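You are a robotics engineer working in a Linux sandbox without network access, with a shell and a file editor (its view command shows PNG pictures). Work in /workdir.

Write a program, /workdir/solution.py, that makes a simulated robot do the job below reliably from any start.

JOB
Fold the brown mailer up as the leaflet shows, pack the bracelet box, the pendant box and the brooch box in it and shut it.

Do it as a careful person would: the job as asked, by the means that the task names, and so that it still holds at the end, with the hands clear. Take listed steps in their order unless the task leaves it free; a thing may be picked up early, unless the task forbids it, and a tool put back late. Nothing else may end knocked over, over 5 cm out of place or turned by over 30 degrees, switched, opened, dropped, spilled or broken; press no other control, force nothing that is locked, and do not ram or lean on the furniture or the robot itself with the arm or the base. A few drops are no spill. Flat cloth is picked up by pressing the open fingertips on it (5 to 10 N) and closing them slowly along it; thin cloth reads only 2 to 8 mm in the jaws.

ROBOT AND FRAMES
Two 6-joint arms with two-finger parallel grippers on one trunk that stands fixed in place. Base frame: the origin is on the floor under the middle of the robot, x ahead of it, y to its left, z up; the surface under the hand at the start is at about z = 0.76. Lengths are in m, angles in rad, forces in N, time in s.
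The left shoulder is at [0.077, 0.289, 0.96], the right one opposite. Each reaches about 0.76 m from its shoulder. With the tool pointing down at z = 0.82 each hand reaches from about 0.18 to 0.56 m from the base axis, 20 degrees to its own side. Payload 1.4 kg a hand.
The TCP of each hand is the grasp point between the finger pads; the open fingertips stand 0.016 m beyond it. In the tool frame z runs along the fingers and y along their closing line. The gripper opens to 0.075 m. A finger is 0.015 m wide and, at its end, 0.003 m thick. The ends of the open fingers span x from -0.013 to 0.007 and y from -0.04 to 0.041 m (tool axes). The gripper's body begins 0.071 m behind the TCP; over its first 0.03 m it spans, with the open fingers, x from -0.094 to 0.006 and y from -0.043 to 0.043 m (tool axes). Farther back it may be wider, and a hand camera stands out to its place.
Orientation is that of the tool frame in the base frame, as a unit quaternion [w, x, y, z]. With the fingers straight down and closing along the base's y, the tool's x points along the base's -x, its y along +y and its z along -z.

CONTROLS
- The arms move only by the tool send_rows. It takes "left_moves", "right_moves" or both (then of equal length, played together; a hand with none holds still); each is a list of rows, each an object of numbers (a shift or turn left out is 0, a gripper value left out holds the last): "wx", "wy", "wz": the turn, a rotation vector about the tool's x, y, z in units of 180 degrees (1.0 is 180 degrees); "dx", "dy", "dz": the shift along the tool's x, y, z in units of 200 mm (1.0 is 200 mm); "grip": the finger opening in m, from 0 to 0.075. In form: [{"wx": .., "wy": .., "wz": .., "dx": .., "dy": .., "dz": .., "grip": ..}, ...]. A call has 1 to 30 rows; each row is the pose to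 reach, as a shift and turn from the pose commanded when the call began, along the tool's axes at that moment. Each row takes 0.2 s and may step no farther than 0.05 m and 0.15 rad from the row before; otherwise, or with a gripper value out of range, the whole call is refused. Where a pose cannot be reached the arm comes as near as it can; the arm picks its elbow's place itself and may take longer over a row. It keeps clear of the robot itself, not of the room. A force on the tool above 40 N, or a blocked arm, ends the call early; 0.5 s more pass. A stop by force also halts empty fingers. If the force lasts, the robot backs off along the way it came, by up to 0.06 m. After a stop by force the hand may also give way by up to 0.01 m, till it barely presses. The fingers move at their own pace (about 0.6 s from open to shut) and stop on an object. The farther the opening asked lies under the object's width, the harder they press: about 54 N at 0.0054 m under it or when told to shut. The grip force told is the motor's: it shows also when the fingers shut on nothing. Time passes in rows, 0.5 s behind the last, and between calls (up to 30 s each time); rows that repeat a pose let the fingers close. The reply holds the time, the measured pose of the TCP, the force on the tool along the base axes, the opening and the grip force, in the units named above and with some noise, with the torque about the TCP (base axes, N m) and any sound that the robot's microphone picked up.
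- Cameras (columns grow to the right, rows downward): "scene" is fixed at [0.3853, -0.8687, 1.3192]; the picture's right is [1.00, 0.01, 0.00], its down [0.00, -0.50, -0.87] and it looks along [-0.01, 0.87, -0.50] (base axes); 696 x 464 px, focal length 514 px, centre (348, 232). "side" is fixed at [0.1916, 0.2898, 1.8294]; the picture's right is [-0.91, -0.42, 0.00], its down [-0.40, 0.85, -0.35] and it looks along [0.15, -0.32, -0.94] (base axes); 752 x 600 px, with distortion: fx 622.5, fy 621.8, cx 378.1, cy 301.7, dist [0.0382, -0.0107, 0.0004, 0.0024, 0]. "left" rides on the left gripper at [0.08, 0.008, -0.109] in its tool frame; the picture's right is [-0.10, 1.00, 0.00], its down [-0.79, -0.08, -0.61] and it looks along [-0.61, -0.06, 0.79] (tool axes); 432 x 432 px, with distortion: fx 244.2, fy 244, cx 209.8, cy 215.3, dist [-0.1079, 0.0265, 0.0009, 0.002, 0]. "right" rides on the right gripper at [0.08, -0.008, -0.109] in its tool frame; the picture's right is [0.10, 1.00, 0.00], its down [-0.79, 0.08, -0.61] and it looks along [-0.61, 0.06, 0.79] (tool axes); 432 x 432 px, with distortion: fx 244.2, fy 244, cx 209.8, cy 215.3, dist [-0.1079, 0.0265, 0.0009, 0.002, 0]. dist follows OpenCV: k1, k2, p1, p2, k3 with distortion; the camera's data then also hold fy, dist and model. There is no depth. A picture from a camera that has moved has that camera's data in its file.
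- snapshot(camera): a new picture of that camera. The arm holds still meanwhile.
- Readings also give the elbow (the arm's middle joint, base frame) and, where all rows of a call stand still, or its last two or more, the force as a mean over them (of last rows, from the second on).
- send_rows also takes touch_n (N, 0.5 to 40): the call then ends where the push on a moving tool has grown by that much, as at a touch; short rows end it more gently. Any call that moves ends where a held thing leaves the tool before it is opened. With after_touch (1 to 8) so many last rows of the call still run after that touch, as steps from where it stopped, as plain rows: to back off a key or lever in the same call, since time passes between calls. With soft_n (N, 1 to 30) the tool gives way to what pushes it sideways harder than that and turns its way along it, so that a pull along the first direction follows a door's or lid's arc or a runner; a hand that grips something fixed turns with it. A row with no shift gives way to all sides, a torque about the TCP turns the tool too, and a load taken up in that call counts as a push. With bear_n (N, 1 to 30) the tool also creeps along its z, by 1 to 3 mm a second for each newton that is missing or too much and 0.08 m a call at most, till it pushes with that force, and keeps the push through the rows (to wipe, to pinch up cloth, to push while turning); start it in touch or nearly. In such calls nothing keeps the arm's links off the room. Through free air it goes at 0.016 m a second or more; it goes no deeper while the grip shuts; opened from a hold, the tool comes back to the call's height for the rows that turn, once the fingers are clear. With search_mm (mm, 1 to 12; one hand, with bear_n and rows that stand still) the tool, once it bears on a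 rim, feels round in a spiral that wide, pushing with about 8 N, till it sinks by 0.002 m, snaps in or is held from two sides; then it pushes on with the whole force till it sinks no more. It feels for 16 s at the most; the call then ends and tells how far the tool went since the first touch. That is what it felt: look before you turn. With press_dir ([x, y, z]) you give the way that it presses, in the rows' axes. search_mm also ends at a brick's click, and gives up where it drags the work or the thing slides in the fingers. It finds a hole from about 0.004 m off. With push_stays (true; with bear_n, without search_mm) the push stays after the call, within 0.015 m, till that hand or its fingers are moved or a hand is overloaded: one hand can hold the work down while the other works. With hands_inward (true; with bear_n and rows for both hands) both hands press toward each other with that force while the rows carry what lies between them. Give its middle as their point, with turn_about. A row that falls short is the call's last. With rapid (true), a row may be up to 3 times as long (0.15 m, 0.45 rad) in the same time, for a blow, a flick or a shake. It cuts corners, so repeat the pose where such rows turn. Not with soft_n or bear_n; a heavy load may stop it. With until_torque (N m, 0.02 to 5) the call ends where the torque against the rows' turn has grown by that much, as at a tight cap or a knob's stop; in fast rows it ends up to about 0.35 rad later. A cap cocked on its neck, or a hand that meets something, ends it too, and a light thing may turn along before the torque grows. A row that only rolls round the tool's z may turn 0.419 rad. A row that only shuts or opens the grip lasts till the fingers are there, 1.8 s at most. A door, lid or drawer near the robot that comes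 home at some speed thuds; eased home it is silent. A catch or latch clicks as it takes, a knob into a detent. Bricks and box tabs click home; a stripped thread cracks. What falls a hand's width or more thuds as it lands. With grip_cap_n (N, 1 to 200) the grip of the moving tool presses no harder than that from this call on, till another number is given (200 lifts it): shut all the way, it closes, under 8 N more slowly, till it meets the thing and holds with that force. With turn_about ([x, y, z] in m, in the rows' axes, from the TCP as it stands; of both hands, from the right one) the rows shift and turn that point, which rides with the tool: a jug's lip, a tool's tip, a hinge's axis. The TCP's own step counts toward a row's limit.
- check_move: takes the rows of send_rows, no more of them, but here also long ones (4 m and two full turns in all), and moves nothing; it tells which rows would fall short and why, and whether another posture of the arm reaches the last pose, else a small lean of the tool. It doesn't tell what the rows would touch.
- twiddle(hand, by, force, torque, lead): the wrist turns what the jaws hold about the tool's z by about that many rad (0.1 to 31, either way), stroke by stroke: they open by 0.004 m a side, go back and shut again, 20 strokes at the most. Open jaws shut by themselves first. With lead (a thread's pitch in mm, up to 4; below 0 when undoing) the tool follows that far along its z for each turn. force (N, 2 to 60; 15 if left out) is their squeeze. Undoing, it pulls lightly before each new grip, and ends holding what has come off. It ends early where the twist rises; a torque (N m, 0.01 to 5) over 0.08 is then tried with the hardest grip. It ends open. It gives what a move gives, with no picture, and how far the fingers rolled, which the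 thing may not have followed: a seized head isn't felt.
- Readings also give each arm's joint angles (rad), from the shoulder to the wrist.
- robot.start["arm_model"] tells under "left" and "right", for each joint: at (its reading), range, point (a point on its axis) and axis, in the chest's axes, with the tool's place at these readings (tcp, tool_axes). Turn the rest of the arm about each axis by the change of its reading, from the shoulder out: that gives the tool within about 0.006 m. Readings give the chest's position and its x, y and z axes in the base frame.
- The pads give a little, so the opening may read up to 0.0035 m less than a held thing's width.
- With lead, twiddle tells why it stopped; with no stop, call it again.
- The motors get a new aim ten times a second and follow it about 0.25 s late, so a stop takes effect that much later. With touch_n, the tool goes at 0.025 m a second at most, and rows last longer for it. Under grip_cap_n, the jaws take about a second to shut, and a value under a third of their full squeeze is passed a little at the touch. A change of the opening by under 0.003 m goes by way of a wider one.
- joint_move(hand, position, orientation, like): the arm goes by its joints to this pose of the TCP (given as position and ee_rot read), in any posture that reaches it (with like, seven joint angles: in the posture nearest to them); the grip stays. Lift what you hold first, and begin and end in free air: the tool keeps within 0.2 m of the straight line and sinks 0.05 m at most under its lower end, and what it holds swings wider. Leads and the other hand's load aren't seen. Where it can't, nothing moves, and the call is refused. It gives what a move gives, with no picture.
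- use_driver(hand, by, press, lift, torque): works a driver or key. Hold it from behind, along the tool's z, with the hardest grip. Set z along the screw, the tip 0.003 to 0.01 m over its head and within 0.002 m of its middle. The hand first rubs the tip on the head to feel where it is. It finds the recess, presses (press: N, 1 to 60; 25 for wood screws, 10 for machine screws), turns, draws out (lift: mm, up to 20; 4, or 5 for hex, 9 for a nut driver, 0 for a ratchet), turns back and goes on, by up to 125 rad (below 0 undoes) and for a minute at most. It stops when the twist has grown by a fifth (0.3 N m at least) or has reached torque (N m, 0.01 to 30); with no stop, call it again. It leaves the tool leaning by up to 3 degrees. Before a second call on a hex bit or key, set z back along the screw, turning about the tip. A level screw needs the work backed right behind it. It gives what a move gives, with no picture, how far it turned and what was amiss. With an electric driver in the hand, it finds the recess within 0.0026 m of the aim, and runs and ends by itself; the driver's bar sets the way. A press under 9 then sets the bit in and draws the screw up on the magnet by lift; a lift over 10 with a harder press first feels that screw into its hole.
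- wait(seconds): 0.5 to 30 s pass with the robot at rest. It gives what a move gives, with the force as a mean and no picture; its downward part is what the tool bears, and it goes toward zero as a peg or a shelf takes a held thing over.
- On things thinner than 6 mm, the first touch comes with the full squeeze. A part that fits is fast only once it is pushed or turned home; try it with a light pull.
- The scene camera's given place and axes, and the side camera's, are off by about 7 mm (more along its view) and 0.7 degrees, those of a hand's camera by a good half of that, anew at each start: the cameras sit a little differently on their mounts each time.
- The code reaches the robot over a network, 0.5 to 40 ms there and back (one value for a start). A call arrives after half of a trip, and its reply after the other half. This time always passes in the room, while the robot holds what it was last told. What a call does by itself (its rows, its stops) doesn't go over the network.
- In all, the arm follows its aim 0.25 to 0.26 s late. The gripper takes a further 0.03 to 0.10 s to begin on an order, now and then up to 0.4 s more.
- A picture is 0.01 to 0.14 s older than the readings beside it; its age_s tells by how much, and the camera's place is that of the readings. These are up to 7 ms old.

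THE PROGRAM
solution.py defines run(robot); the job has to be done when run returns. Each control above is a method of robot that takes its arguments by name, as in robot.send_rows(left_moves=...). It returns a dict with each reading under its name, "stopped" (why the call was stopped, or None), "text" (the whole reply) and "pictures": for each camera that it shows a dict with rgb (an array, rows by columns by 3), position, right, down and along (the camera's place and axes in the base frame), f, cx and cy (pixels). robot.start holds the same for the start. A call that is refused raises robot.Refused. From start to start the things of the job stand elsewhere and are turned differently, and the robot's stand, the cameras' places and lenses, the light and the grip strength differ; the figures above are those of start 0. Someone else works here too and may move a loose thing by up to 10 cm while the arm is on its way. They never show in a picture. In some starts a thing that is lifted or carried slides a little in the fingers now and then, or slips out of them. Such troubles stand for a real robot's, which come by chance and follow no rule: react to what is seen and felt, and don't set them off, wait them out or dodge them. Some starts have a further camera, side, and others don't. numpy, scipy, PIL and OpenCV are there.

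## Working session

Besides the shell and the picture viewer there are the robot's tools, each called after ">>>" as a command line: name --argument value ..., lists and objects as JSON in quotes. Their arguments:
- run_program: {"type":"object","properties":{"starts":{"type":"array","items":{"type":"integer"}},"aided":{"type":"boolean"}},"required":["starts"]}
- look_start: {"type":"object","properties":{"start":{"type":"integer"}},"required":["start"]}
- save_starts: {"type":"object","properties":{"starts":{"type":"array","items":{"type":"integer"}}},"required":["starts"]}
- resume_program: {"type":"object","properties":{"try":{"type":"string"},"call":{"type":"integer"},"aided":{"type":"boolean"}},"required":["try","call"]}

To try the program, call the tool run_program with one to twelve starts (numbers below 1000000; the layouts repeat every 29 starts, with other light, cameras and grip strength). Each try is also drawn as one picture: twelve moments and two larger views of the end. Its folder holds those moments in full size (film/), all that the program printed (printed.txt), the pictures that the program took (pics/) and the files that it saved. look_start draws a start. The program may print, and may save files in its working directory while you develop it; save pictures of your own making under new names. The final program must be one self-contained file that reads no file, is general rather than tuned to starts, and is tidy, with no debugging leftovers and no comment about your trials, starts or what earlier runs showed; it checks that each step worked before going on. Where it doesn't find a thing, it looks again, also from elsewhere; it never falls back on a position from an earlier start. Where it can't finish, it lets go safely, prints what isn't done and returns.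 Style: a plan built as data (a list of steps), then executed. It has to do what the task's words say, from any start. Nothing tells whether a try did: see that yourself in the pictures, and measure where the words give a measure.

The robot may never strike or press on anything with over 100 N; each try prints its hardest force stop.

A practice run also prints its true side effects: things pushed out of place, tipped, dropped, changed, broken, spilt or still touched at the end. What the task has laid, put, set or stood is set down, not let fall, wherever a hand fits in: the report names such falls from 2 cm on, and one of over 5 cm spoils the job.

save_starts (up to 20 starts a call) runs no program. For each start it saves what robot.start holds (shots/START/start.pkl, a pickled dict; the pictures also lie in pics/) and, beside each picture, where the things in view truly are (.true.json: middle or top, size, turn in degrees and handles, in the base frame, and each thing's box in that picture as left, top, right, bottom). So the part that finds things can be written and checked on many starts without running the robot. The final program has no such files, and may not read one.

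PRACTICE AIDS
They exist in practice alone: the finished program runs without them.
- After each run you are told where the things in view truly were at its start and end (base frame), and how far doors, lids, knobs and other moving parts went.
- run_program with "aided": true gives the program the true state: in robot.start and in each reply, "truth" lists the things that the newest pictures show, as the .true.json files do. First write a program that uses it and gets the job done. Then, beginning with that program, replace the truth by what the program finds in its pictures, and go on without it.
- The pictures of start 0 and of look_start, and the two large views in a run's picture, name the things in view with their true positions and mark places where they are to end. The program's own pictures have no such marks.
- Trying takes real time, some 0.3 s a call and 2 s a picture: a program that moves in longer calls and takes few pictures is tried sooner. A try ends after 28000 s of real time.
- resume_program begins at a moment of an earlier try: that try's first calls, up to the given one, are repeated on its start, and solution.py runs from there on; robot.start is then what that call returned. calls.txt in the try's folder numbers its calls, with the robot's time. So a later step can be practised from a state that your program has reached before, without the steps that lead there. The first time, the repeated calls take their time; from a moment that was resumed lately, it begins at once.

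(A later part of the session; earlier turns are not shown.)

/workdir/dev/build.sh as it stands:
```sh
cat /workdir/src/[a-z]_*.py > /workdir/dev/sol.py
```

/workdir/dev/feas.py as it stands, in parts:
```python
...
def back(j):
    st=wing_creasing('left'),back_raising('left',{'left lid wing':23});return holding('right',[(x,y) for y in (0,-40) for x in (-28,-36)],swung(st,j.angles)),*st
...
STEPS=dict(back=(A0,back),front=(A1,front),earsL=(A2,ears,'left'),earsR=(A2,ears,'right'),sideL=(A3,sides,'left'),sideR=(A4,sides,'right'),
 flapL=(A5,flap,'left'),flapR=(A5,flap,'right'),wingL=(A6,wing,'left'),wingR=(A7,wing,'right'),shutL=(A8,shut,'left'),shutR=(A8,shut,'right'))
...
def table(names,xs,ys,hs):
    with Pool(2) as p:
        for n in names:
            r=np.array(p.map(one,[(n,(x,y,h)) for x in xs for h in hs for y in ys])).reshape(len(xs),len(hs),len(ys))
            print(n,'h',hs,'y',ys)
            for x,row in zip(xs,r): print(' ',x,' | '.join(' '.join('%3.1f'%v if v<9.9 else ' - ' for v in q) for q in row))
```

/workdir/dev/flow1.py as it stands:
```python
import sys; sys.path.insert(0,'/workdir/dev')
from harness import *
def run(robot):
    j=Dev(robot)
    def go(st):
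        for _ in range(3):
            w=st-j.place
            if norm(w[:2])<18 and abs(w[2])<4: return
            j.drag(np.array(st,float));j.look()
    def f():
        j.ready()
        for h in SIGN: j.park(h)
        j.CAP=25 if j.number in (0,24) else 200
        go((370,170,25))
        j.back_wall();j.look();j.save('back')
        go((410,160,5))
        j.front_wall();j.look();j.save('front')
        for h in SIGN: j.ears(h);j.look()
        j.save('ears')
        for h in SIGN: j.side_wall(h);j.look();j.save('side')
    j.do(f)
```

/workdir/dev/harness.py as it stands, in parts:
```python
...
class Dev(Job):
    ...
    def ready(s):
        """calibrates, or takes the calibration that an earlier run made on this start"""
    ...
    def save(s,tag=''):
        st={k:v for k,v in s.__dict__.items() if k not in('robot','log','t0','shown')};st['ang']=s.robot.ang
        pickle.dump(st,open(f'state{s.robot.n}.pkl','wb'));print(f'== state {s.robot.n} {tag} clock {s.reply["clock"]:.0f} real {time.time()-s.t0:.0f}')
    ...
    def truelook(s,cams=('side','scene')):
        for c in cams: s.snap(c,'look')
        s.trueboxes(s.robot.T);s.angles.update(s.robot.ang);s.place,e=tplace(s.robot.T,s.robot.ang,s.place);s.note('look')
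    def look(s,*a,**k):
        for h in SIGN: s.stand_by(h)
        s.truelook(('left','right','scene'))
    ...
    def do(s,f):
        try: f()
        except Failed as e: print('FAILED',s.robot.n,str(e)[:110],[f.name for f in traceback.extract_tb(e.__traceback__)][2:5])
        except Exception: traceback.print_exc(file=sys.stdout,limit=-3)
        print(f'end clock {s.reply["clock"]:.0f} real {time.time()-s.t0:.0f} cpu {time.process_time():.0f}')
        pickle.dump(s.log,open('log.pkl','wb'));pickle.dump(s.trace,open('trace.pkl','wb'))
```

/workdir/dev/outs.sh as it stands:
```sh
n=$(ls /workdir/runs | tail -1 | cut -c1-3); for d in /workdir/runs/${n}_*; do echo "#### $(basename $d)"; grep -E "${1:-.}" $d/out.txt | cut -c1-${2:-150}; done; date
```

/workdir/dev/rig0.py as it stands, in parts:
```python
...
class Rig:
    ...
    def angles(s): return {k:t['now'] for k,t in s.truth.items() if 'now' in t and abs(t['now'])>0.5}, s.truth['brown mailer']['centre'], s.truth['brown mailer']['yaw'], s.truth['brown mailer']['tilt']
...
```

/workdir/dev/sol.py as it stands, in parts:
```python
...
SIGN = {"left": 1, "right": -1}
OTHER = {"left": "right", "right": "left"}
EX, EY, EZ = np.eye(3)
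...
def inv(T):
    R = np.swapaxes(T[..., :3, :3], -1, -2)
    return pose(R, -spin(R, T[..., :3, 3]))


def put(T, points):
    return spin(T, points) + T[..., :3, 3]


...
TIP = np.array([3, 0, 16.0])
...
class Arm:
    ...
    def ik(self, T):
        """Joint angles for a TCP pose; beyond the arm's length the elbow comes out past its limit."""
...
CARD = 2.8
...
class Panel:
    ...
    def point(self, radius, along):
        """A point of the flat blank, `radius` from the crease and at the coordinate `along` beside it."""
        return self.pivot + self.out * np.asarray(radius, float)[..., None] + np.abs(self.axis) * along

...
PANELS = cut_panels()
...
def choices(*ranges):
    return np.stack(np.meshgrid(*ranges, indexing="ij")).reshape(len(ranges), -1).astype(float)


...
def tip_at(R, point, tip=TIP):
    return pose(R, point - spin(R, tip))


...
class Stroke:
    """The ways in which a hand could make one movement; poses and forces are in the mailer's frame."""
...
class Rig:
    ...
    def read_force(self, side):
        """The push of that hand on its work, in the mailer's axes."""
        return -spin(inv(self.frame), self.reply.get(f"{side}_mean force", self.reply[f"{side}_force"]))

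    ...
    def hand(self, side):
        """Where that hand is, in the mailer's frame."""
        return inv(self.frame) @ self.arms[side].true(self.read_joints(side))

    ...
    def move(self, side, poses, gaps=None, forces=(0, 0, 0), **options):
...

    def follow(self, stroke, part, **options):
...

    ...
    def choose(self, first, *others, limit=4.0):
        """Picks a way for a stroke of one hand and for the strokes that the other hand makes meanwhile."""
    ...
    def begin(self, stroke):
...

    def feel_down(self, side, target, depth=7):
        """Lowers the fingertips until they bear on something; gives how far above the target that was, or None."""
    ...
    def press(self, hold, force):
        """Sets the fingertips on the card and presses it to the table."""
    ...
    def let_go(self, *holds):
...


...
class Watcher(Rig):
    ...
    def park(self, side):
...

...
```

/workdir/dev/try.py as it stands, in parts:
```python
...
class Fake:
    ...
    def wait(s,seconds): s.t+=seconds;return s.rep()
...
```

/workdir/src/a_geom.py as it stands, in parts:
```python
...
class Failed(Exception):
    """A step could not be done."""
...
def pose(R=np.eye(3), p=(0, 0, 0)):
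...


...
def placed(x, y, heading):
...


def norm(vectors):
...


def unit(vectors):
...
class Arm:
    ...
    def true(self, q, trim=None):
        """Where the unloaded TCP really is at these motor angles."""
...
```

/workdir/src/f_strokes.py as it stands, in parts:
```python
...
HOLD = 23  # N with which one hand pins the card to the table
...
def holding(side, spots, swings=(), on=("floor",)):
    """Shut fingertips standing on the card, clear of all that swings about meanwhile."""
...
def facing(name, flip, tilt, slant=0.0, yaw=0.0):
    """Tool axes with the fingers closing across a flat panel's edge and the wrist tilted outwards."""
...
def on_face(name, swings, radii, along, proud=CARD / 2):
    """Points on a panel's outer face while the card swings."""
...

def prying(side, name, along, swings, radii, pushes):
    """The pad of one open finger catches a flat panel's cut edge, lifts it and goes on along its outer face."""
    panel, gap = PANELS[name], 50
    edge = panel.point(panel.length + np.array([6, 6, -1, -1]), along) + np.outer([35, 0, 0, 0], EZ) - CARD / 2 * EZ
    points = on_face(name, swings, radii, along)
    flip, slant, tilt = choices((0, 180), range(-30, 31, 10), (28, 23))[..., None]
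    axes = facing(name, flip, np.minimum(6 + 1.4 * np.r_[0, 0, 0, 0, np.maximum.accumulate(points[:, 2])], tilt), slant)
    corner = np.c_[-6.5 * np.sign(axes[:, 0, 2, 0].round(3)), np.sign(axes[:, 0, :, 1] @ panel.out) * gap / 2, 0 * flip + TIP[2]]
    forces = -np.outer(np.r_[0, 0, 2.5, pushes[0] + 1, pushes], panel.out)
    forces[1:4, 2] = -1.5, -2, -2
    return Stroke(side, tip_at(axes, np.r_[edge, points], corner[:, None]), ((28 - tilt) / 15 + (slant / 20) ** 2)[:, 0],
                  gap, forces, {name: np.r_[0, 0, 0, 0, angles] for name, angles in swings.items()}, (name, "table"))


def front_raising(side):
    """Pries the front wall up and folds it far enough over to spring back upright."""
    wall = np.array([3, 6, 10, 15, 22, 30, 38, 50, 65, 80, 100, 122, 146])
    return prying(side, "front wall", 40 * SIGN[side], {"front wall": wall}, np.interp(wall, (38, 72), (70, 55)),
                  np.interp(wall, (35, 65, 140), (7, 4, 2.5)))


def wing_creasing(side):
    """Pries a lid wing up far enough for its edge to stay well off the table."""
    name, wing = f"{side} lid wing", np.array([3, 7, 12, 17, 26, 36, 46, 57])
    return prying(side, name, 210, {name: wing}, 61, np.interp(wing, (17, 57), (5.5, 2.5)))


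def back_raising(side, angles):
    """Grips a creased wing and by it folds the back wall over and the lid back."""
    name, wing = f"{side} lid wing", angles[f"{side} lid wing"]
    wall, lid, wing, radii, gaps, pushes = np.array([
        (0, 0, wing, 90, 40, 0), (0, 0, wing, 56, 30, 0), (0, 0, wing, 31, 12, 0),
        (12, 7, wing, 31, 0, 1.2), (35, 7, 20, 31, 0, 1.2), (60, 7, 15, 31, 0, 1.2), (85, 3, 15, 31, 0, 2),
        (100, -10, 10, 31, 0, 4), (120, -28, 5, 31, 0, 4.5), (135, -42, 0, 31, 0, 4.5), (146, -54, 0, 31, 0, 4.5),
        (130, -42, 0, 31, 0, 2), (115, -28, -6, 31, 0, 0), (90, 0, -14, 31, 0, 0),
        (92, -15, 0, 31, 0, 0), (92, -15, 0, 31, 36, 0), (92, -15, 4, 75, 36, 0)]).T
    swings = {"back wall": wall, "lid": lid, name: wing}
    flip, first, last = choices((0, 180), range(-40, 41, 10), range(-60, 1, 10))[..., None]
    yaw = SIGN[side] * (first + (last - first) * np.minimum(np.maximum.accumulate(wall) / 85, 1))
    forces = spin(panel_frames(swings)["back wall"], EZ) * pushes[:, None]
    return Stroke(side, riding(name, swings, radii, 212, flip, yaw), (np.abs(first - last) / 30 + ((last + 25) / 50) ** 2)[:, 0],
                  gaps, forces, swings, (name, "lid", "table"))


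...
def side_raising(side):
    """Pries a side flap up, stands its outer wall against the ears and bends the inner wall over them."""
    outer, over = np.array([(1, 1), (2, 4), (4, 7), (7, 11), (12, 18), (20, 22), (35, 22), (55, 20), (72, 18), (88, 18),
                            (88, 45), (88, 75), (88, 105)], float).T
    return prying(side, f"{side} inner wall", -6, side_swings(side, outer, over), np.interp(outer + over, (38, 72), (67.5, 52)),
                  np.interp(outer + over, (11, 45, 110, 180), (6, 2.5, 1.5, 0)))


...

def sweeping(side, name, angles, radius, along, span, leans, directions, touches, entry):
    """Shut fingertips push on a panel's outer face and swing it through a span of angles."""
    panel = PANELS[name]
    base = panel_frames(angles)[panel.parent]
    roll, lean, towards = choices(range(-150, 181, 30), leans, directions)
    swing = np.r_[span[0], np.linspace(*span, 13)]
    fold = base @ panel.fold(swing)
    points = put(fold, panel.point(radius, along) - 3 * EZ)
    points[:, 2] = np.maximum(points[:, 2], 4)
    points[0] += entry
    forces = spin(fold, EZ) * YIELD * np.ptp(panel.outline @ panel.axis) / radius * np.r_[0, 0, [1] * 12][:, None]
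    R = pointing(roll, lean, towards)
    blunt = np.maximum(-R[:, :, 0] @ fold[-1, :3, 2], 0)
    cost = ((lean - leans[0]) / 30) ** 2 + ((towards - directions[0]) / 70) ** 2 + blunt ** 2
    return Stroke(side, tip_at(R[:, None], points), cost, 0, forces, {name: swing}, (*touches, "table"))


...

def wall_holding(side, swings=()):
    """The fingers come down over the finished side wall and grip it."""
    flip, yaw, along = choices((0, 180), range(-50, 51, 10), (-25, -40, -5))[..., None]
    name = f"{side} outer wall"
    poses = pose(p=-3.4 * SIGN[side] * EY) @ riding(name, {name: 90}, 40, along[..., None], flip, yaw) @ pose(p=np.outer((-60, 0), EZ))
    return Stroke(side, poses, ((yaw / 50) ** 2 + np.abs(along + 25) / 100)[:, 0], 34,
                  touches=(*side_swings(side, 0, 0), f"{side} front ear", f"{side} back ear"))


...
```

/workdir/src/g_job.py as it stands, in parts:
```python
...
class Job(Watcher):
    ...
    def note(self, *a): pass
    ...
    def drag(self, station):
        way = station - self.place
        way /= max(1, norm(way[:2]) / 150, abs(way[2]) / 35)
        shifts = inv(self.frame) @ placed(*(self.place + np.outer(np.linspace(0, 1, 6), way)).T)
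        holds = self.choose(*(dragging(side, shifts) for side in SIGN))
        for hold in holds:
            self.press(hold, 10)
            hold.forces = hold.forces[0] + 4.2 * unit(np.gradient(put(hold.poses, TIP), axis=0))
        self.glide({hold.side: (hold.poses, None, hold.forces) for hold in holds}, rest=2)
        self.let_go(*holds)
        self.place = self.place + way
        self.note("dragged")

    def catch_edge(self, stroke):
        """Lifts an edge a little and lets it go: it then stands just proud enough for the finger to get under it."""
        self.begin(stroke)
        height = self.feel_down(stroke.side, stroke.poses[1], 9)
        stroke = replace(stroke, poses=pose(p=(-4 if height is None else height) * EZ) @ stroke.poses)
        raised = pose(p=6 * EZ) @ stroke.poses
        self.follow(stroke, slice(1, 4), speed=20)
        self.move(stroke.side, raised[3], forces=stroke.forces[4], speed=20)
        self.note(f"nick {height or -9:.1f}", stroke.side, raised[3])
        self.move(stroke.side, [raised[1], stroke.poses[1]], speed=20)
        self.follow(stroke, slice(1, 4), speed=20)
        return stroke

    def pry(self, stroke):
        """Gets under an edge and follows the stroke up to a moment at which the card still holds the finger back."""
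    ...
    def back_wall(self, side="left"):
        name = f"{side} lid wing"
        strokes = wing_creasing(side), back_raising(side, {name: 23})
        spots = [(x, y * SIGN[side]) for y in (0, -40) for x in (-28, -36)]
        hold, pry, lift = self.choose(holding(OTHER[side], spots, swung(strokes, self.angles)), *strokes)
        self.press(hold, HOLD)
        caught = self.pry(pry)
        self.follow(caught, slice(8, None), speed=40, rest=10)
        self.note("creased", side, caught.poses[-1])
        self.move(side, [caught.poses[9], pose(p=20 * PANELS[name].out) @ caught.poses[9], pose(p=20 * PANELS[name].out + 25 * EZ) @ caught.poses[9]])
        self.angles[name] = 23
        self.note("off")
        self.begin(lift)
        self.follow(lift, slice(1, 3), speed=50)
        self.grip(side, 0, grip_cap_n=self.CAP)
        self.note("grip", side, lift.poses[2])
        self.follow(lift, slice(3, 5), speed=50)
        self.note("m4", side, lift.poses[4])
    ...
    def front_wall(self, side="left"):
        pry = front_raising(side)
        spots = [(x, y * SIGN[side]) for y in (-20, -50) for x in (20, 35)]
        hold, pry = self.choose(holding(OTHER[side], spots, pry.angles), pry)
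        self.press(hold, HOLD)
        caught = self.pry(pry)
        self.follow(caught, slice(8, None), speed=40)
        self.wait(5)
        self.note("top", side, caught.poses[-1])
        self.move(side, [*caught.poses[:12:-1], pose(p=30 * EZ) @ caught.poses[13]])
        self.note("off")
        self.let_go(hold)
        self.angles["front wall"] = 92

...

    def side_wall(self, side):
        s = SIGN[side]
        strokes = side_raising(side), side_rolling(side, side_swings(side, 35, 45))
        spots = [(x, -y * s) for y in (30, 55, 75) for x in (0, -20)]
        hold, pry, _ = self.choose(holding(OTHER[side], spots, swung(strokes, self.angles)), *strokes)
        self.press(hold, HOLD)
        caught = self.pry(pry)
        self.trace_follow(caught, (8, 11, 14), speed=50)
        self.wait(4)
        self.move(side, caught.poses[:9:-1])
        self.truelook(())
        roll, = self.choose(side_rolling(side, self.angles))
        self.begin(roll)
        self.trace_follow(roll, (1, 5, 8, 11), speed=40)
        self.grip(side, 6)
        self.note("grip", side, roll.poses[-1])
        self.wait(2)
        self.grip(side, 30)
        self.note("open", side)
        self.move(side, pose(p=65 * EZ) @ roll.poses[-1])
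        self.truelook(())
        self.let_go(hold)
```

View /workdir/start0/pics/000_side.png

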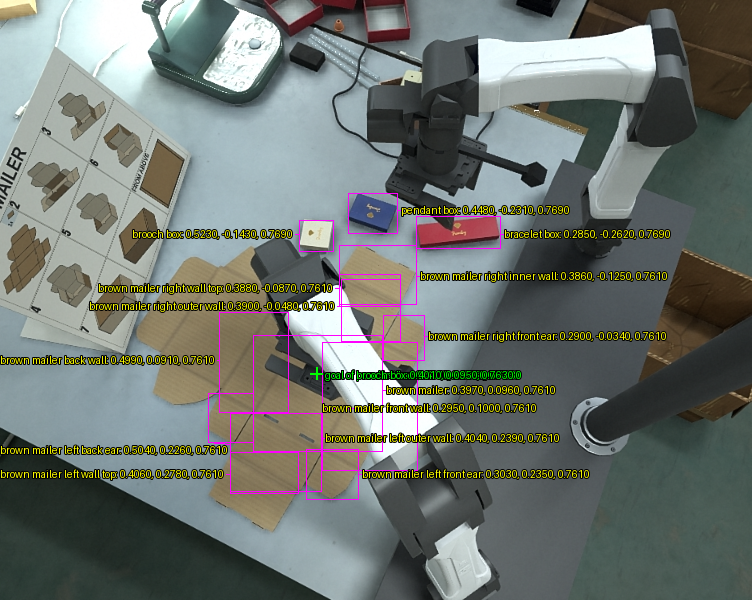

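```bash
cd /workdir && python3 - <<'E'
import re
p='src/f_strokes.py';s=open(p).read()
a=s.index('def prying');b=s.index('def back_raising')
s=s[:a]+'''def prying(side, name, along, swings, radii, pushes):
    """The pad of one open finger presses on a flat panel's cut edge, rocks a corner under it and goes on along its outer face."""
    panel, gap = PANELS[name], 50
    beyond, heights, tilts, rocked = np.array([(6, 35, 6, 0), (6, 0, 6, 0), (-1, 0, 6, 0), (-1, 0, 6, 0),
                                               (-1, 3.5, 12, 0), (-1, 1, 12, 1), (-1, 2.5, 28, 1)]).T
    edge = panel.point(panel.length + beyond, along) + np.outer(heights - CARD / 2, EZ)
    points = on_face(name, swings, radii, along)
    flip, rock, slant, tilt = choices((0, 180), (-18, 18), range(-30, 31, 10), (28, 23))[..., None]
    risen = np.interp(np.maximum.accumulate(points[:, 2]), (20, 50), (0, 1))
    axes = facing(name, flip, np.minimum(np.r_[tilts, [90] * len(points)], tilt), np.c_[rock * rocked, rock + (slant - rock) * risen])
    corner = np.c_[-6.5 * np.sign(axes[:, 6, 2, 0]), np.sign(axes[:, 0, :, 1] @ panel.out) * gap / 2, 0 * flip + TIP[2]]
    forces = -np.outer(np.r_[0, 0, 2.5, pushes[0] + 1, [pushes[0]] * 3, pushes], panel.out)
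    forces[1:4, 2] = -1.5, -2, -2
    cost = (28 - tilt) / 15 + ((slant - rock / 2) / 30) ** 2
    return Stroke(side, tip_at(axes, np.r_[edge, points], corner[:, None]), cost[:, 0], gap, forces,
                  {name: np.r_[0 * heights, angles] for name, angles in swings.items()}, (name, "table"))


def front_raising(side):
    """Pries the front wall up and folds it far enough over to spring back upright."""
    wall = np.array([8, 15, 22, 30, 38, 50, 65, 80, 100, 122, 146])
    return prying(side, "front wall", 40 * SIGN[side], {"front wall": wall}, np.interp(wall, (38, 72), (70, 55)),
                  np.interp(wall, (35, 65, 140), (7, 4, 2.5)))


def wing_creasing(side):
    """Pries a lid wing up far enough for its edge to stay well off the table."""
    name, wing = f"{side} lid wing", np.array([9, 17, 26, 36, 46, 57])
    return prying(side, name, 214, {name: wing}, 61, np.interp(wing, (17, 57), (6.5, 2.5)))


'''+s[b:]
s=s.replace("np.array([(1, 1), (2, 4), (4, 7), (7, 11), (12, 18)","np.array([(2, 4), (4, 7), (7, 11), (12, 18)")
s=s.replace('''def wall_holding(''','''def wall_righting(side, end, angles):
    """Pushes a wall that leans outwards until its ears stand on the floor."""
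    s, name = SIGN[side], f"{end} wall"
    return sweeping(side, name, angles, 52, 85 * s, (angles[name] - 14, 97), (35, 20, 50, 62, 75),
                    np.array([90, 70, 110, 130, 150]) * s, (name,), (0, 45 * s, 30))


def wall_holding(''')
open(p,'w').write(s)

p='src/g_job.py';s=open(p).read()
a=s.index('    def catch_edge');b=s.index('    def sweep')
s=s[:a]+'''    def pry(self, hold, stroke):
        """Gets under an edge and follows the stroke up to a moment at which the card still holds the finger back."""
        side, arm = stroke.side, self.arms[stroke.side]
        self.press(hold, HOLD)
        hold.forces[0] -= 3 * unit(stroke.forces[4])
        self.follow(hold, 0)
        for attempt in range(5):
            self.begin(stroke)
            height = self.feel_down(side, stroke.poses[1], 9)
            caught = replace(stroke, poses=pose(p=(-4 if height is None else height) * EZ) @ stroke.poses)
            self.follow(caught, slice(1, 4), speed=20)
            for moment in (4, 5, 6):
                self.follow(caught, moment, speed=25)
            self.follow(caught, slice(7, 9), speed=25, rest=1)
            self.note(f"pry {height or -9:.1f}", side, caught.poses[8])
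            ahead, free = put(np.array([self.hand(side), inv(self.frame) @ arm.true(arm.ik(arm.aim))]), TIP) - put(caught.poses[8], TIP)
            if ahead @ free < .55 * free @ free:
                return caught
            self.move(side, pose(p=15 * EZ) @ caught.poses[[8, 0]])
        raise Failed("the edge slips off the finger")

'''+s[b:]
s=s.replace('''        self.press(hold, HOLD)
        caught = self.pry(pry)
''','''        caught = self.pry(hold, pry)
''')
s=s.replace("slice(8, None)","slice(9, None)").replace("caught.poses[9]","caught.poses[10]").replace("caught.poses[:12:-1], pose(p=30 * EZ) @ caught.poses[13]","caught.poses[:13:-1], pose(p=30 * EZ) @ caught.poses[14]")
s=s.replace("(8, 11, 14)","(9, 12, 15)").replace("caught.poses[:9:-1]","caught.poses[:10:-1]")
s=s.replace('''    def side_wall(''','''    def right_wall(self, end, side="left"):
        s = SIGN[side]
        hold, sweep = self.choose(holding(OTHER[side], [(x, -145 * s) for x in (0, -20)], on=(f"{OTHER[side]} outer wall",)),
                                  wall_righting(side, end, self.angles))
        self.press(hold, 20)
        self.sweep(sweep, 3)
        self.move(side, sweep.poses[1::-1])
        self.note("off")
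        self.let_go(hold)

    def side_wall(''')
open(p,'w').write(s)
p='dev/flow1.py';s=open(p).read()
s=s.replace("        j.CAP=25 if j.number in (0,24) else 200\n","        j.CAP=25\n").replace("        j.save('ears')\n","""        j.save('ears')
        for e in ('back','front'):
            if j.angles[e+' wall']<82: j.right_wall(e);j.look()
        j.save('right')
""").replace("(410,160,5)","(425,140,2)")
open(p,'w').write(s)
p='src/g_job.py';s=open(p).read()
s=s.replace("        shifts = inv(self.frame) @ placed(*(self.place + np.outer(np.linspace(0, 1, 6), way)).T)","        shifts = inv(self.frame) @ placed(*(self.place + np.outer(np.linspace(0, 1.15, 6), way)).T)")
open(p,'w').write(s)
E
sh dev/build.sh; cp dev/flow1.py solution.py; cd dev; cat > /tmp/f.py <<'E'
from feas import *
STEPS['rb']=({**A3,'back wall':70},lambda j:(holding('right',[(0,-145)],on=('right outer wall',)),wall_righting('left','back',j.angles)))
STEPS['rf']=({**A3,'front wall':70},lambda j:(holding('right',[(0,-145)],on=('right outer wall',)),wall_righting('left','front',j.angles)))
table(['back'],(350,370,390),(130,170),(15,25))
table(['front','sideL','sideR','rb','rf'],(410,425,440),(110,150),(-4,4))
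E
time PYTHONPATH=$PYTHONPATH:. python3 /tmp/f.py
```

```text
back h (15, 25) y (130, 170)
  350 1.5 2.1 | 0.8 1.4
  370  -   -  | 0.8 1.5
  390  -   -  | 0.8 1.8
front h (-4, 4) y (110, 150)
  410 0.6 0.3 | 1.1 1.0
  425 0.4 0.3 | 1.1 1.0
  440 0.3 0.3 | 1.1 1.0
sideL h (-4, 4) y (110, 150)
  410 0.2 0.2 | 0.2 0.2
  425 0.2 0.2 | 0.2 0.2
  440 0.2 0.2 | 0.2 0.2
sideR h (-4, 4) y (110, 150)
  410 0.2 0.2 | 0.2 0.2
  425 0.2 0.2 | 0.2 0.2
  440 0.2 0.2 | 0.2 0.4
rb h (-4, 4) y (110, 150)
  410 2.7 3.4 | 2.6 2.6
  425 2.7 3.4 | 2.6 2.6
  440 2.7 3.4 | 2.6 2.6
rf h (-4, 4) y (110, 150)
  410 0.3 0.3 | 0.3 0.3
  425 0.3 0.3 | 0.3 0.3
  440 0.3 0.3 | 0.3 0.3
real	0m48.888s
user	1m16.123s
sys	0m13.559s
```

```bash
cd /workdir && sed -i 's/(370,170,25)/(360,150,25)/; s/(425,140,2)/(420,140,-1)/' dev/flow1.py && cp dev/flow1.py solution.py && python3 dev/try.py 24 | tail -22
```

```text
  plan 0.04 0.17 l r-89 l15 t-79 @[-11 173   3] | r r-89 l15 t81 @[  -5 -167    3]
  plan 0.00 1.17 r r90 l28 t180 @[-28   0   4] | l r-0 l6 t90 @[218 140   3] | l r-0 l67 t90 @[212 148  23]
== state 49 back clock 95 real 4
  plan 0.12 0.22 l r84 l0 t-180 @[ 29 161   3] | r r84 l15 t114 @[  -6 -177    3]
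  plan 0.02 0.35 r r90 l40 t-100 @[ 20 -20   4] | l r90 l6 t-180 @[-118   30    3]
== state 87 front clock 173 real 7
  plan 0.00 0.19 r r135 l0 t-180 @[   0 -145    3] | l r90 l35 t110 @[ 84 148  43] | l r90 l25 t90 @[-82 148  43]
  plan 0.00 0.19 l r90 l0 t-180 @[  0 145   3] | r r120 l35 t-110 @[  84 -148   43] | r r-60 l25 t-90 @[ -82 -148   43]
== state 129 ears clock 274 real 11
== state 129 right clock 274 real 11
  plan 0.00 0.40 r r-45 l15 t-120 @[-20 -30   3] | l r-0 l6 t90 @[ -3 236   3] | l r1 l18 t147 @[ -3 223  73]
FAILED 146 there is no room for the hands ['side_wall', 'choose', 'choose']
end clock 312 real 13 cpu 13
 robot time 312
```

>>> run_program --starts '[24,10,27]' --aided true

```text
start 24: the program ran to its end; ended at 434 s after 239 calls; force stops 1, the hardest at 53 N; side effects: sample mailer is still touched; sample mailer left inner is still touched; picture: runs/038_start24/film.png
truly, at the start (base frame, m): brown mailer middle [0.396, 0.149, 0.761], turned -69.0 degrees; bracelet box middle [0.24, -0.19, 0.769], turned 79.0 degrees; brown mailer inside top [0.399, 0.151, 0.763], turned -69.0 degrees; pendant box middle [0.34, -0.249, 0.769], turned 52.0 degrees; brooch box middle [0.554, -0.144, 0.769], turned -35.0 degrees; brown mailer front wall middle [0.3, 0.114, 0.761], turned to 0.0 degrees (shut 90.0, open 0.0); brown mailer right front ear middle [0.349, -0.012, 0.761], turned to -0.0 degrees (shut 90.0, open 0.0); brown mailer left front ear middle [0.254, 0.241, 0.761], turned to -0.0 degrees (shut 90.0, open 0.0); brown mailer right outer wall middle [0.446, 0.015, 0.761], turned to 0.0 degrees (shut 90.0, open 0.0); brown mailer left outer wall middle [0.345, 0.284, 0.761], turned to 0.0 degrees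 (shut 90.0, open 0.0); brown mailer right wall top middle [0.46, -0.022, 0.761], turned to 0.0 degrees (shut 90.0, open 0.0); brown mailer left wall top middle [0.331, 0.321, 0.761], turned to 0.0 degrees (shut 90.0, open 0.0); brown mailer right inner wall middle [0.473, -0.058, 0.761], turned to 0.0 degrees (shut 90.0, open 0.0); brown mailer back wall middle [0.491, 0.185, 0.761], turned to -0.0 degrees (shut 90.0, open 0.0); brown mailer left inner wall middle [0.318, 0.357, 0.761], turned to 0.0 degrees (shut 90.0, open 0.0); brown mailer right back ear middle [0.537, 0.058, 0.761], turned to 0.0 degrees (shut 90.0, open 0.0)
truly, at the end (base frame, m): brown mailer middle [0.404, 0.123, 0.761], turned -84.0 degrees; bracelet box middle [0.24, -0.19, 0.769], turned 79.0 degrees; brown mailer inside top [0.407, 0.124, 0.763], turned -84.0 degrees; pendant box middle [0.34, -0.249, 0.769], turned 52.0 degrees; brooch box middle [0.554, -0.144, 0.769], turned -35.0 degrees; brown mailer left wall top middle [0.394, 0.22, 0.835], turned to 7.0 degrees (shut 90.0, open 0.0); brown mailer left inner wall middle [0.397, 0.185, 0.843], turned to 67.4 degrees (shut 90.0, open 0.0); brown mailer left outer wall middle [0.393, 0.226, 0.797], turned to 98.4 degrees (shut 90.0, open 0.0); brown mailer left front ear middle [0.34, 0.212, 0.804], turned to 110.4 degrees (shut 90.0, open 0.0); brown mailer left back ear middle [0.452, 0.225, 0.806], turned to 106.3 degrees (shut 90.0, open 0.0); brown mailer back wall middle [0.488, 0.132, 0.792], turned to 59.7 degrees (shut 90.0, open 0.0); brown mailer front wall middle [0.323, 0.115, 0.794], turned to 66.0 degrees (shut 90.0, open 0.0); brown mailer right front ear middle [0.361, 0.013, 0.805], turned to 87.9 degrees (shut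 90.0, open 0.0); brown mailer right outer wall middle [0.418, -0.02, 0.762], turned to 0.1 degrees (shut 90.0, open 0.0); brown mailer right back ear middle [0.501, -0.003, 0.791], turned to -1.2 degrees (shut 90.0, open 0.0); brown mailer right wall top middle [0.422, -0.059, 0.762], turned to 0.4 degrees (shut 90.0, open 0.0)
truly, parts that move: brown mailer front wall turns from 90 (shut) to 0 (open) degrees: 0 at the start, 0 to 141.4 on the way, 66 at the end; brown mailer right front ear turns from 90 (shut) to 0 (open) degrees: -0 at the start, -13.2 to 153 on the way, 87.9 at the end; brown mailer left front ear turns from 90 (shut) to 0 (open) degrees: -0 at the start, -13.2 to 144.6 on the way, 110.4 at the end; brown mailer right outer wall turns from 90 (shut) to 0 (open) degrees: 0 at the start, 0 to 0.3 on the way, 0.1 at the end; brown mailer left outer wall turns from 90 (shut) to 0 (open) degrees: 0 at the start, 0 to 102.5 on the way, 98.4 at the end; brown mailer right wall top turns from 90 (shut) to 0 (open) degrees: 0 at the start, 0 to 0.6 on the way, 0.4 at the end; brown mailer left wall top turns from 90 (shut) to 0 (open) degrees: 0 at the start, 0 to 19.4 on the way, 7 at the end; brown mailer right inner wall turns from 90 (shut) to 0 (open) degrees: 0 at the start, 0 to 0 on the way, -0 at the end

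start 10: the program ran to its end; ended at 64 s after 37 calls; force stops 1, the hardest at 40 N; side effects: sample mailer is still touched; picture: runs/038_start10/film.png
truly, at the start (base frame, m): brown mailer middle [0.388, 0.163, 0.761], turned -64.0 degrees; bracelet box middle [0.306, -0.15, 0.769], turned 144.0 degrees; brown mailer inside top [0.392, 0.165, 0.763], turned -64.0 degrees; pendant box middle [0.476, -0.173, 0.769], turned -97.0 degrees; brooch box middle [0.612, -0.091, 0.769], turned 83.0 degrees; brown mailer front wall middle [0.296, 0.119, 0.761], turned to 0.0 degrees (shut 90.0, open 0.0); brown mailer left front ear middle [0.239, 0.241, 0.761], turned to -0.0 degrees (shut 90.0, open 0.0); brown mailer right front ear middle [0.355, -0.002, 0.761], turned to -0.0 degrees (shut 90.0, open 0.0); brown mailer left outer wall middle [0.326, 0.293, 0.761], turned to 0.0 degrees (shut 90.0, open 0.0); brown mailer right outer wall middle [0.45, 0.033, 0.761], turned to 0.0 degrees (shut 90.0, open 0.0); brown mailer back wall middle [0.48, 0.207, 0.761], turned to -0.0 degrees (shut 90.0, open 0.0); brown mailer left wall top middle [0.309, 0.328, 0.761], turned to 0.0 degrees (shut 90.0, open 0.0); brown mailer right wall top middle [0.467, -0.002, 0.761], turned to 0.0 degrees (shut 90.0, open 0.0); brown mailer right inner wall middle [0.484, -0.036, 0.761], turned to 0.0 degrees (shut 90.0, open 0.0); brown mailer left back ear middle [0.421, 0.328, 0.761], turned to 0.0 degrees (shut 90.0, open 0.0); brown mailer left inner wall middle [0.293, 0.363, 0.761], turned to 0.0 degrees (shut 90.0, open 0.0)
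truly, at the end (base frame, m): brown mailer middle [0.371, 0.151, 0.761], turned -66.0 degrees; bracelet box middle [0.306, -0.15, 0.769], turned 144.0 degrees; brown mailer inside top [0.375, 0.153, 0.763], turned -66.0 degrees; pendant box middle [0.476, -0.173, 0.769], turned -97.0 degrees; brooch box middle [0.612, -0.091, 0.769], turned 83.0 degrees; brown mailer left lid wing middle [0.506, 0.347, 0.762], turned to -0.0 degrees (shut 90.0, open 0.0); brown mailer front wall middle [0.279, 0.109, 0.762], turned to 0.2 degrees (shut 90.0, open 0.0); brown mailer left back ear middle [0.408, 0.316, 0.762], turned to 0.0 degrees (shut 90.0, open 0.0); brown mailer back wall middle [0.465, 0.193, 0.762], turned to 0.0 degrees (shut 90.0, open 0.0); brown mailer lid middle [0.556, 0.234, 0.762], turned to -0.0 degrees (shut 90.0, open 0.0); brown mailer left outer wall middle [0.312, 0.282, 0.762], turned to 0.1 degrees (shut 90.0, open 0.0); brown mailer left front ear middle [0.224, 0.233, 0.762], turned to 0.1 degrees (shut 90.0, open 0.0); brown mailer right outer wall middle [0.431, 0.02, 0.762], turned to 0.2 degrees (shut 90.0, open 0.0); brown mailer right front ear middle [0.335, -0.013, 0.762], turned to 0.0 degrees (shut 90.0, open 0.0); brown mailer tuck flap middle [0.644, 0.274, 0.762], turned to 0.0 degrees (shut 90.0, open 0.0); brown mailer left wall top middle [0.296, 0.318, 0.762], turned to 0.3 degrees (shut 90.0, open 0.0)
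truly, parts that move: brown mailer front wall turns from 90 (shut) to 0 (open) degrees: 0 at the start, 0 to 0.2 on the way, 0.2 at the end; brown mailer left front ear turns from 90 (shut) to 0 (open) degrees: -0 at the start, -0 to 0.1 on the way, 0.1 at the end; brown mailer right front ear turns from 90 (shut) to 0 (open) degrees: -0 at the start, -0 to -0 on the way, 0 at the end; brown mailer left outer wall turns from 90 (shut) to 0 (open) degrees: 0 at the start, 0 to 0.1 on the way, 0.1 at the end; brown mailer right outer wall turns from 90 (shut) to 0 (open) degrees: 0 at the start, 0 to 0.2 on the way, 0.2 at the end; brown mailer back wall turns from 90 (shut) to 0 (open) degrees: -0 at the start, -0 to -0 on the way, 0 at the end; brown mailer left wall top turns from 90 (shut) to 0 (open) degrees: 0 at the start, 0 to 0.4 on the way, 0.3 at the end; brown mailer right wall top turns from 90 (shut) to 0 (open) degrees: 0 at the start, 0 to 0.4 on the way, 0.4 at the end

start 27: the program ran to its end; ended at 67 s after 39 calls; force stops 1, the hardest at 40 N; side effects: sample mailer is still touched; picture: runs/038_start27/film.png
truly, at the start (base frame, m): brown mailer middle [0.421, 0.142, 0.761], turned -94.0 degrees; bracelet box middle [0.236, -0.221, 0.769], turned -96.0 degrees; brown mailer inside top [0.425, 0.142, 0.763], turned -94.0 degrees; pendant box middle [0.34, -0.196, 0.769], turned -116.0 degrees; brooch box middle [0.554, -0.189, 0.769], turned -12.0 degrees; brown mailer front wall middle [0.32, 0.148, 0.761], turned to 0.0 degrees (shut 90.0, open 0.0); brown mailer right front ear middle [0.312, 0.014, 0.761], turned to -0.0 degrees (shut 90.0, open 0.0); brown mailer right outer wall middle [0.412,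 -0.002, 0.761], turned to 0.0 degrees (shut 90.0, open 0.0); brown mailer right wall top middle [0.409, -0.041, 0.761], turned to 0.0 degrees (shut 90.0, open 0.0); brown mailer left front ear middle [0.329, 0.283, 0.761], turned to -0.0 degrees (shut 90.0, open 0.0); brown mailer right inner wall middle [0.407, -0.079, 0.761], turned to 0.0 degrees (shut 90.0, open 0.0); brown mailer back wall middle [0.523, 0.135, 0.761], turned to -0.0 degrees (shut 90.0, open 0.0); brown mailer left outer wall middle [0.43, 0.285, 0.761], turned to 0.0 degrees (shut 90.0, open 0.0); brown mailer right back ear middle [0.513, 0.001, 0.761], turned to 0.0 degrees (shut 90.0, open 0.0); brown mailer left wall top middle [0.433, 0.324, 0.761], turned to 0.0 degrees (shut 90.0, open 0.0); brown mailer left back ear middle [0.53, 0.27, 0.761], turned to 0.0 degrees (shut 90.0, open 0.0)
truly, at the end (base frame, m): brown mailer middle [0.364, 0.161, 0.761], turned -68.0 degrees; bracelet box middle [0.236, -0.221, 0.769], turned -96.0 degrees; brown mailer inside top [0.367, 0.163, 0.763], turned -68.0 degrees; pendant box middle [0.34, -0.196, 0.769], turned -116.0 degrees; brooch box middle [0.554, -0.189, 0.769], turned -12.0 degrees; brown mailer left lid wing middle [0.505, 0.353, 0.762], turned to 1.3 degrees (shut 90.0, open 0.0); brown mailer front wall middle [0.27, 0.123, 0.762], turned to 0.1 degrees (shut 90.0, open 0.0); brown mailer left back ear middle [0.406, 0.324, 0.762], turned to 0.1 degrees (shut 90.0, open 0.0); brown mailer back wall middle [0.458, 0.2, 0.762], turned to 0.0 degrees (shut 90.0, open 0.0); brown mailer lid middle [0.551, 0.238, 0.762], turned to -0.0 degrees (shut 90.0, open 0.0); brown mailer left outer wall middle [0.309, 0.294, 0.762], turned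 to 0.1 degrees (shut 90.0, open 0.0); brown mailer left front ear middle [0.219, 0.248, 0.762], turned to 0.1 degrees (shut 90.0, open 0.0); brown mailer right outer wall middle [0.418, 0.028, 0.762], turned to 0.2 degrees (shut 90.0, open 0.0); brown mailer right front ear middle [0.322, -0.002, 0.762], turned to 0.1 degrees (shut 90.0, open 0.0); brown mailer tuck flap middle [0.641, 0.275, 0.762], turned to 0.0 degrees (shut 90.0, open 0.0); brown mailer left wall top middle [0.294, 0.33, 0.762], turned to 0.5 degrees (shut 90.0, open 0.0)
truly, parts that move: brown mailer front wall turns from 90 (shut) to 0 (open) degrees: 0 at the start, 0 to 0.1 on the way, 0.1 at the end; brown mailer right front ear turns from 90 (shut) to 0 (open) degrees: -0 at the start, -0 to 0.1 on the way, 0.1 at the end; brown mailer right outer wall turns from 90 (shut) to 0 (open) degrees: 0 at the start, 0 to 0.2 on the way, 0.2 at the end; brown mailer right wall top turns from 90 (shut) to 0 (open) degrees: 0 at the start, 0 to 0.5 on the way, 0.5 at the end; brown mailer left front ear turns from 90 (shut) to 0 (open) degrees: -0 at the start, -0 to 0.1 on the way, 0.1 at the end; brown mailer right inner wall turns from 90 (shut) to 0 (open) degrees: 0 at the start, 0 to 0 on the way, -0 at the end; brown mailer back wall turns from 90 (shut) to 0 (open) degrees: -0 at the start, -0 to -0 on the way, 0 at the end; brown mailer left outer wall turns from 90 (shut) to 0 (open) degrees: 0 at the start, 0 to 0.1 on the way, 0.1 at the end
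```

```bash
cd /workdir && sh dev/outs.sh '.' 170 | grep -v 'look$'; cd dev; python3 tr.py 038_start10 8; cat tr.py
```

```text
#### 038_start10
  plan 0.04 0.17 l r-90 l15 t-80 @[ -5 169   3] | r r-90 l15 t100 @[  -6 -171    3]
18 dragged off[4.6 0.6 0.1]
  plan 0.00 1.17 r r90 l28 t180 @[-28   0   4] | l r-0 l6 t90 @[218 140   3] | l r-0 l67 t90 @[212 148  23]
37 STOP stopped in row 9 (right hand): the force on the tool passed its limit [-1.0, 0.0, 1.3] [0.0, 0.1, 0.1] off[0 -0.6 -0.7]
FAILED 37 an arm was stopped: stopped in row 9 (right hand): the force on the tool passed its limit at 40 N (the reading ['back_wall', 'pry', 'follow']
end clock 64 real 98 cpu 4
#### 038_start24
  plan 0.04 0.17 l r-89 l15 t-79 @[-10 173   3] | r r-89 l15 t101 @[  -4 -167    3]
18 dragged off[4 0.4 -1.1]
  plan 0.00 1.17 r r90 l28 t-160 @[-28   0   4] | l r-0 l6 t90 @[218 140   3] | l r-0 l67 t90 @[212 148  23]
43 pry -2.1 l tip[215 118 35] F[1 1 1] lag[-2.8 -15.2 6.2] off[0.4 -0.6 -0.7]
55 pry -2.5 l tip[215 127 29] F[-1 -4 2] lag[-2 -7.1 1] bw=2.5 llw=10.5 off[0.7 -0.8 -0.9]
56 creased l tip[214 110 61] F[2 -2 1] lag[-3.1 0.7 -0.5] llw=45.0 l=1.2 off[1.1 -1 -1.1]
57 off bw=0.0 llw=20.8 l=-0.1 off[1.1 -1 -1.1]
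60 grip l tip[210 125 14] F[2 0 0] gap 2.4 lag[-1.7 0.4 0.8] llw=22.7 off[1 -1.1 -1.1]
61 m4 l tip[169 128 95] F[0 0 5] gap 2.4 lag[-3.5 2.2 -4.5] bw=34.4 l=5.8 off[1 -1.1 -1.1]
62 m6 l tip[65 134 138] F[-3 -1 6] gap 2.4 lag[-2 7.3 -8.6] fw=1.1 bw=84.0 llw=19.0 l=1.8 off[0.8 -1 -1.2] e3 TILT 1
65 top l tip[ 6 138 109] F[-1 -11 -11] gap 2.0 lag[1.2 10.4 -6.5] bw=139.2 lbe=-8.6 llw=1.0 l=-45.3
66 back l tip[73 135 137] F[1 -1 7] gap 2.0 lag[-0.7 8.3 -9.6] bw=95.9 rbe=-1.1 lbe=-1.1 llw=-13.0 l=-7.8 off[0.5 -1.2 -1.1] e2 TILT 1
67 off bw=72.2 llw=2.8 off[1.6 -1.5 -1.5] e10
74 look l=-18.3
== state 74 back clock 130 real 218
  plan 0.05 0.19 l r85 l15 t-85 @[ 27 162   3] | r r85 l15 t115 @[  -5 -176    3]
90 dragged off[-13.4 -4.6 2.4] e15
95 look bw=65.7 l=-20.1
  plan 0.01 0.27 r r45 l28 t-100 @[ 35 -20   4] | l r-90 l6 t-180 @[-118   36    3]
113 pry -1.8 l tip[-106 36 33] F[5 0 3] lag[6.5 -0.7 3.6] fw=15.1 e5 TILT 2
115 top l tip[-1 37 46] F[6 0 -7] lag[-0.9 0.7 1.9] fw=141.4 rfe=-13.2 lfe=-13.2
116 off fw=82.1 rfe=-0.7 lfe=-0.7
== state 123 front clock 214 real 356
  plan 0.00 0.00 r r-45 l0 t-180 @[   0 -145    3] | l r90 l25 t90 @[100 148  32] | l r90 l25 t90 @[-90 148  40]
133 top l tip[61 67 49] F[1 -1 0] lag[0.5 0.4 -0.5] bw=56.5 lbe=141.3
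135 off lbe=81.2
138 top l tip[-50 67 45] F[-1 -1 0] lag[-2.9 0.3 -1.3] fw=69.5 lfe=144.6
140 off lfe=83.1
  plan 0.00 0.00 l r-90 l0 t-180 @[  0 145   3] | r r120 l25 t-90 @[ 104 -148   26] | r r60 l25 t-90 @[ -97 -148   34]
157 top r tip[72 -63 52] F[1 1 0] lag[3.6 3.8 2] bw=48.5 l=-21.6
159 off
162 top r tip[-60 -69 49] F[-1 1 -1] lag[-3.3 -2.1 -0.2] fw=66.5 rfe=153.0 off[3.6 2.4 1.2]
164 off rfe=88.3 off[3.6 2.4 1.3]
== state 171 ears clock 313 real 584
  plan 1.66 2.64 r r-0 l0 t-180 @[   0 -145    3] | l r-120 l35 t150 @[111  85  29]
182 top l tip[51 87 43] F[0 0 0] lag[-12.2 2.5 -10.8] bw=68.3 llw=-2.9
184 off bw=39.4 lbe=39.3
191 look bw=46.2 lbe=62.0 rlw=-1.5 e74 TILT 32
  plan 0.00 0.25 r r-45 l0 t-180 @[   0 -145    3] | l r-90 l20 t90 @[-100   85   41]
202 top l tip[-99 113 57] F[ 8 -8 -21] lag[-35.6 27.5 3.9] fw=68.6 lfe=78.9 bw=49.2 off[-11.7 -0.5 0.1]
204 off fw=65.4 lfe=72.4 off[-11.6 -0.5 0.1]
== state 211 right clock 378 real 744
  plan 0.00 0.05 r r-45 l15 t-100 @[  0 -30   3] | l r-0 l6 t90 @[ -3 236   3] | l r-0 l10 t90 @[ -3 223  74]
230 pry -2.1 l tip[-6 223 30] F[0 -3 1] lag[-3.4 -7.5 1] low=6.0 lwt=4.1 liw=3.7
231 m12 l tip[-6 203 83] F[-1 -1 2] lag[-3.3 -5.4 0.6] low=24.1 lwt=8.8 liw=8.0
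232 m15 l tip[-4 109 138] F[-1 -1 -1] lag[-1.4 -2.2 0.3] lfe=81.6 low=73.2 lwt=7.7 liw=6.9 lbe=77.8
233 mNone l tip[-4 29 89] F[ 1 -9 -27] lag[-1.4 -3.6 12.9] fw=66.2 lfe=118.5 low=102.3 lwt=16.2 bw=54.6 liw=52.9 lbe=116.9
235 look fw=65.4 lfe=83.1 low=34.3 lwt=9.1 bw=56.7 liw=24.8 lbe=78.8
  plan 0.00 0.00 l r-0 l10 t90 @[ -3 232  68]
237 m5 l tip[-3 109 106] F[1 -1 -1] lag[-0.5 1.9 -0.1] lfe=88.3 low=87.2 lwt=13.7 liw=33.4 lbe=89.0
238 m8 l tip[-4 83 78] F[-1 -3 -15] lag[-1.1 -5.7 8.7] lfe=106.7 low=96.9 lwt=8.1 bw=58.9 liw=64.3 lbe=103.4
239 STOP stopped in row 5 (left hand): the force on the tool passed its limit a [1.2, 2.0, 10.9] [1.1, -0.4, 2.8] lfe=110.4 low=98.4 lwt=7.0 bw=59.7 liw=67.4 lbe=106.3 of
FAILED 239 an arm was stopped: stopped in row 5 (left hand): the force on the tool passed its limit at 53 N (the readings ['side_wall', 'trace_follow', 'follow']
end clock 434 real 874 cpu 17
#### 038_start27
  plan 0.06 0.20 l r-83 l15 t-33 @[-34 169   3] | r r97 l15 t107 @[   4 -169    3]
17 dragged off[11.6 10 -1.5]
  plan 0.00 1.50 r r90 l28 t180 @[-28   0   4] | l r-0 l6 t90 @[218 140   3] | l r7 l67 t101 @[212 148  23]
39 STOP stopped in row 3 (right hand): the force on the tool passed its limit [-1.3, 0.5, 0.3] [1.1, -0.2, 0.3] llw=1.3 off[0.6 -0.5 -0.9]
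FAILED 39 an arm was stopped: stopped in row 3 (right hand): the force on the tool passed its limit at 40 N (the reading ['back_wall', 'pry', 'follow']
end clock 67 real 109 cpu 5
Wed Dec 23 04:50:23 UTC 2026
52.0 l aim[ 0.28 -0.43  0.61  1.27 -0.18  1.21] q[-0.28 -0.44  0.    2.18  1.27  1.4  -1.21] F[0.5, 0.3, -0.3] r aim[ 1.17  0.97 -0.2   0.52 -0.22 -0.85] q[ 1.17  0.94  0.    1.37  0.46  1.87 -0.87] F[-0.8, 0.9, 16.0] []
53.5 l aim[ 0.28 -0.43  0.61  1.27 -0.18  1.21] q[-0.28 -0.44  0.    2.18  1.27  1.4  -1.21] F[0.8, -0.3, -0.1] r aim[ 1.17  0.98 -0.19  0.55 -0.18 -0.84] q[ 1.17  0.95  0.    1.37  0.47  1.87 -0.87] F[-0.4, -0.6, 21.9] []
54.4 l aim[ 0.28 -0.43  0.61  1.27 -0.18  1.21] q[-0.28 -0.44  0.    2.18  1.27  1.4  -1.21] F[0.2, 1.0, 0.0] r aim[ 1.17  0.98 -0.19  0.51 -0.14 -0.84] q[ 1.17  0.95  0.    1.37  0.46  1.87 -0.87] F[-1.6, -2.6, 23.3] []
57.3 l aim[ 0.23  0.95 -0.47  1.01 -0.11 -0.23] q[-0.23  0.94  0.    1.11  0.99  1.46  0.23] F[-3.1, -0.1, 0.5] r aim[ 1.17  0.98 -0.19  0.51 -0.14 -0.84] q[ 1.17  0.95  0.    1.37  0.46  1.87 -0.87] F[-1.8, -2.1, 21.5] []
58.8 l aim[ 0.23  0.99 -0.43  0.92 -0.11 -0.23] q[-0.23  0.99  0.    1.14  0.93  1.46  0.23] F[-0.4, -1.5, -0.2] r aim[ 1.17  0.98 -0.19  0.51 -0.14 -0.84] q[ 1.17  0.95  0.    1.37  0.46  1.87 -0.87] F[-1.1, -1.5, 23.0] []
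60.0 l aim[ 0.23  1.   -0.42  0.91 -0.11 -0.23] q[-0.23  1.    0.    1.15  0.91  1.46  0.23] F[-1.3, -1.6, 0.2] r aim[ 1.17  0.98 -0.19  0.51 -0.14 -0.84] q[ 1.17  0.95  0.    1.37  0.46  1.87 -0.87] F[-1.8, -2.4, 23.1] []
61.1 l aim[ 0.23  1.   -0.42  0.9  -0.11 -0.23] q[-0.23  1.    0.    1.15  0.91  1.46  0.23] F[-0.5, -0.3, 1.8] r aim[ 1.17  0.98 -0.19  0.51 -0.14 -0.84] q[ 1.17  0.95  0.    1.37  0.46  1.87 -0.87] F[-1.2, -3.1, 22.5] []
63.7 l aim[ 0.21  1.01 -0.44  0.91 -0.11 -0.24] q[-0.21  1.01  0.    1.13  0.92  1.46  0.24] F[-1.0, 0.0, 1.3] r aim[ 1.17  0.94 -0.21  0.44 -0.32 -0.88] q[ 1.17  0.94  0.    1.36  0.45  1.89 -0.88] F[0.0, 0.1, 0.1] []
import pickle,sys
from sol import *
np.set_printoptions(precision=2,suppress=True,linewidth=200)
t=pickle.load(open(f'../runs/{sys.argv[1]}/trace.pkl','rb'))
for a,r in t[-int(sys.argv[2]):]:
    print(r['clock'],*[f"{h[0]} aim{Arm(h).ik(a[h])} q{np.array(r[h+'_joint angles'])} F{r[h+'_force']}" for h in SIGN],[(k,v) for k,v in r.items() if 'reach' in k])
```

```bash
cd /workdir && cat > solution.py <<'E'
import sys; sys.path.insert(0,'/workdir/dev')
from harness import *
def run(robot):
    j=Dev(robot)
    def f():
        j.ready()
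        for h in SIGN: j.park(h)
        j.truelook(('scene',))
        side='left';name='front wall'
        wall=np.array([8,15,22,30,38,50,65,80,100,122,140,148,156,164,172])
        pry=prying(side,name,40,{name:wall},np.interp(wall,(38,72),(70,61)),np.interp(wall,(35,65,140),(7,4,2.5)))
        pry.forces[-5:,2]=-5,-10,-15,-20,-25
        hold,pry=j.choose(holding('right',[(35,0),(35,-20)],pry.angles),pry)
        sol.HOLD=17
        c=j.pry(hold,pry);n=len(c.gaps)
        j.follow(c,slice(9,n-5),speed=40)
        for k in range(n-5,n):
            j.follow(c,k,speed=20,rest=2);j.note(f'w{wall[k-7]}',side,c.poses[k])
            if j.number==12 and k<n-1:
                j.wait(4);j.move(side,[*c.poses[k:13:-1]],speed=60);j.note('rest');j.follow(c,slice(14,k),speed=40)
            if norm(j.read_force(side))>28: break
        for t in (1,5,25):
            j.wait(t);j.note(f'held {t}',side,c.poses[k])
            j.move(side,[*c.poses[k:13:-1]],speed=50);j.note('rest');j.wait(10);j.note('rest10')
            if t<25: j.follow(c,slice(14,k+1),speed=30)
        j.move(side,pose(p=30*EZ)@c.poses[14]);j.let_go(hold);j.look()
    j.do(f)
E
python3 dev/try.py 27 | tail
```

```text
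  plan 0.00 0.26 r r45 l28 t-100 @[ 35 -20   4] | l r90 l6 t-180 @[-118   30    3]
end clock 139 real 1 cpu 1
 robot time 142
```

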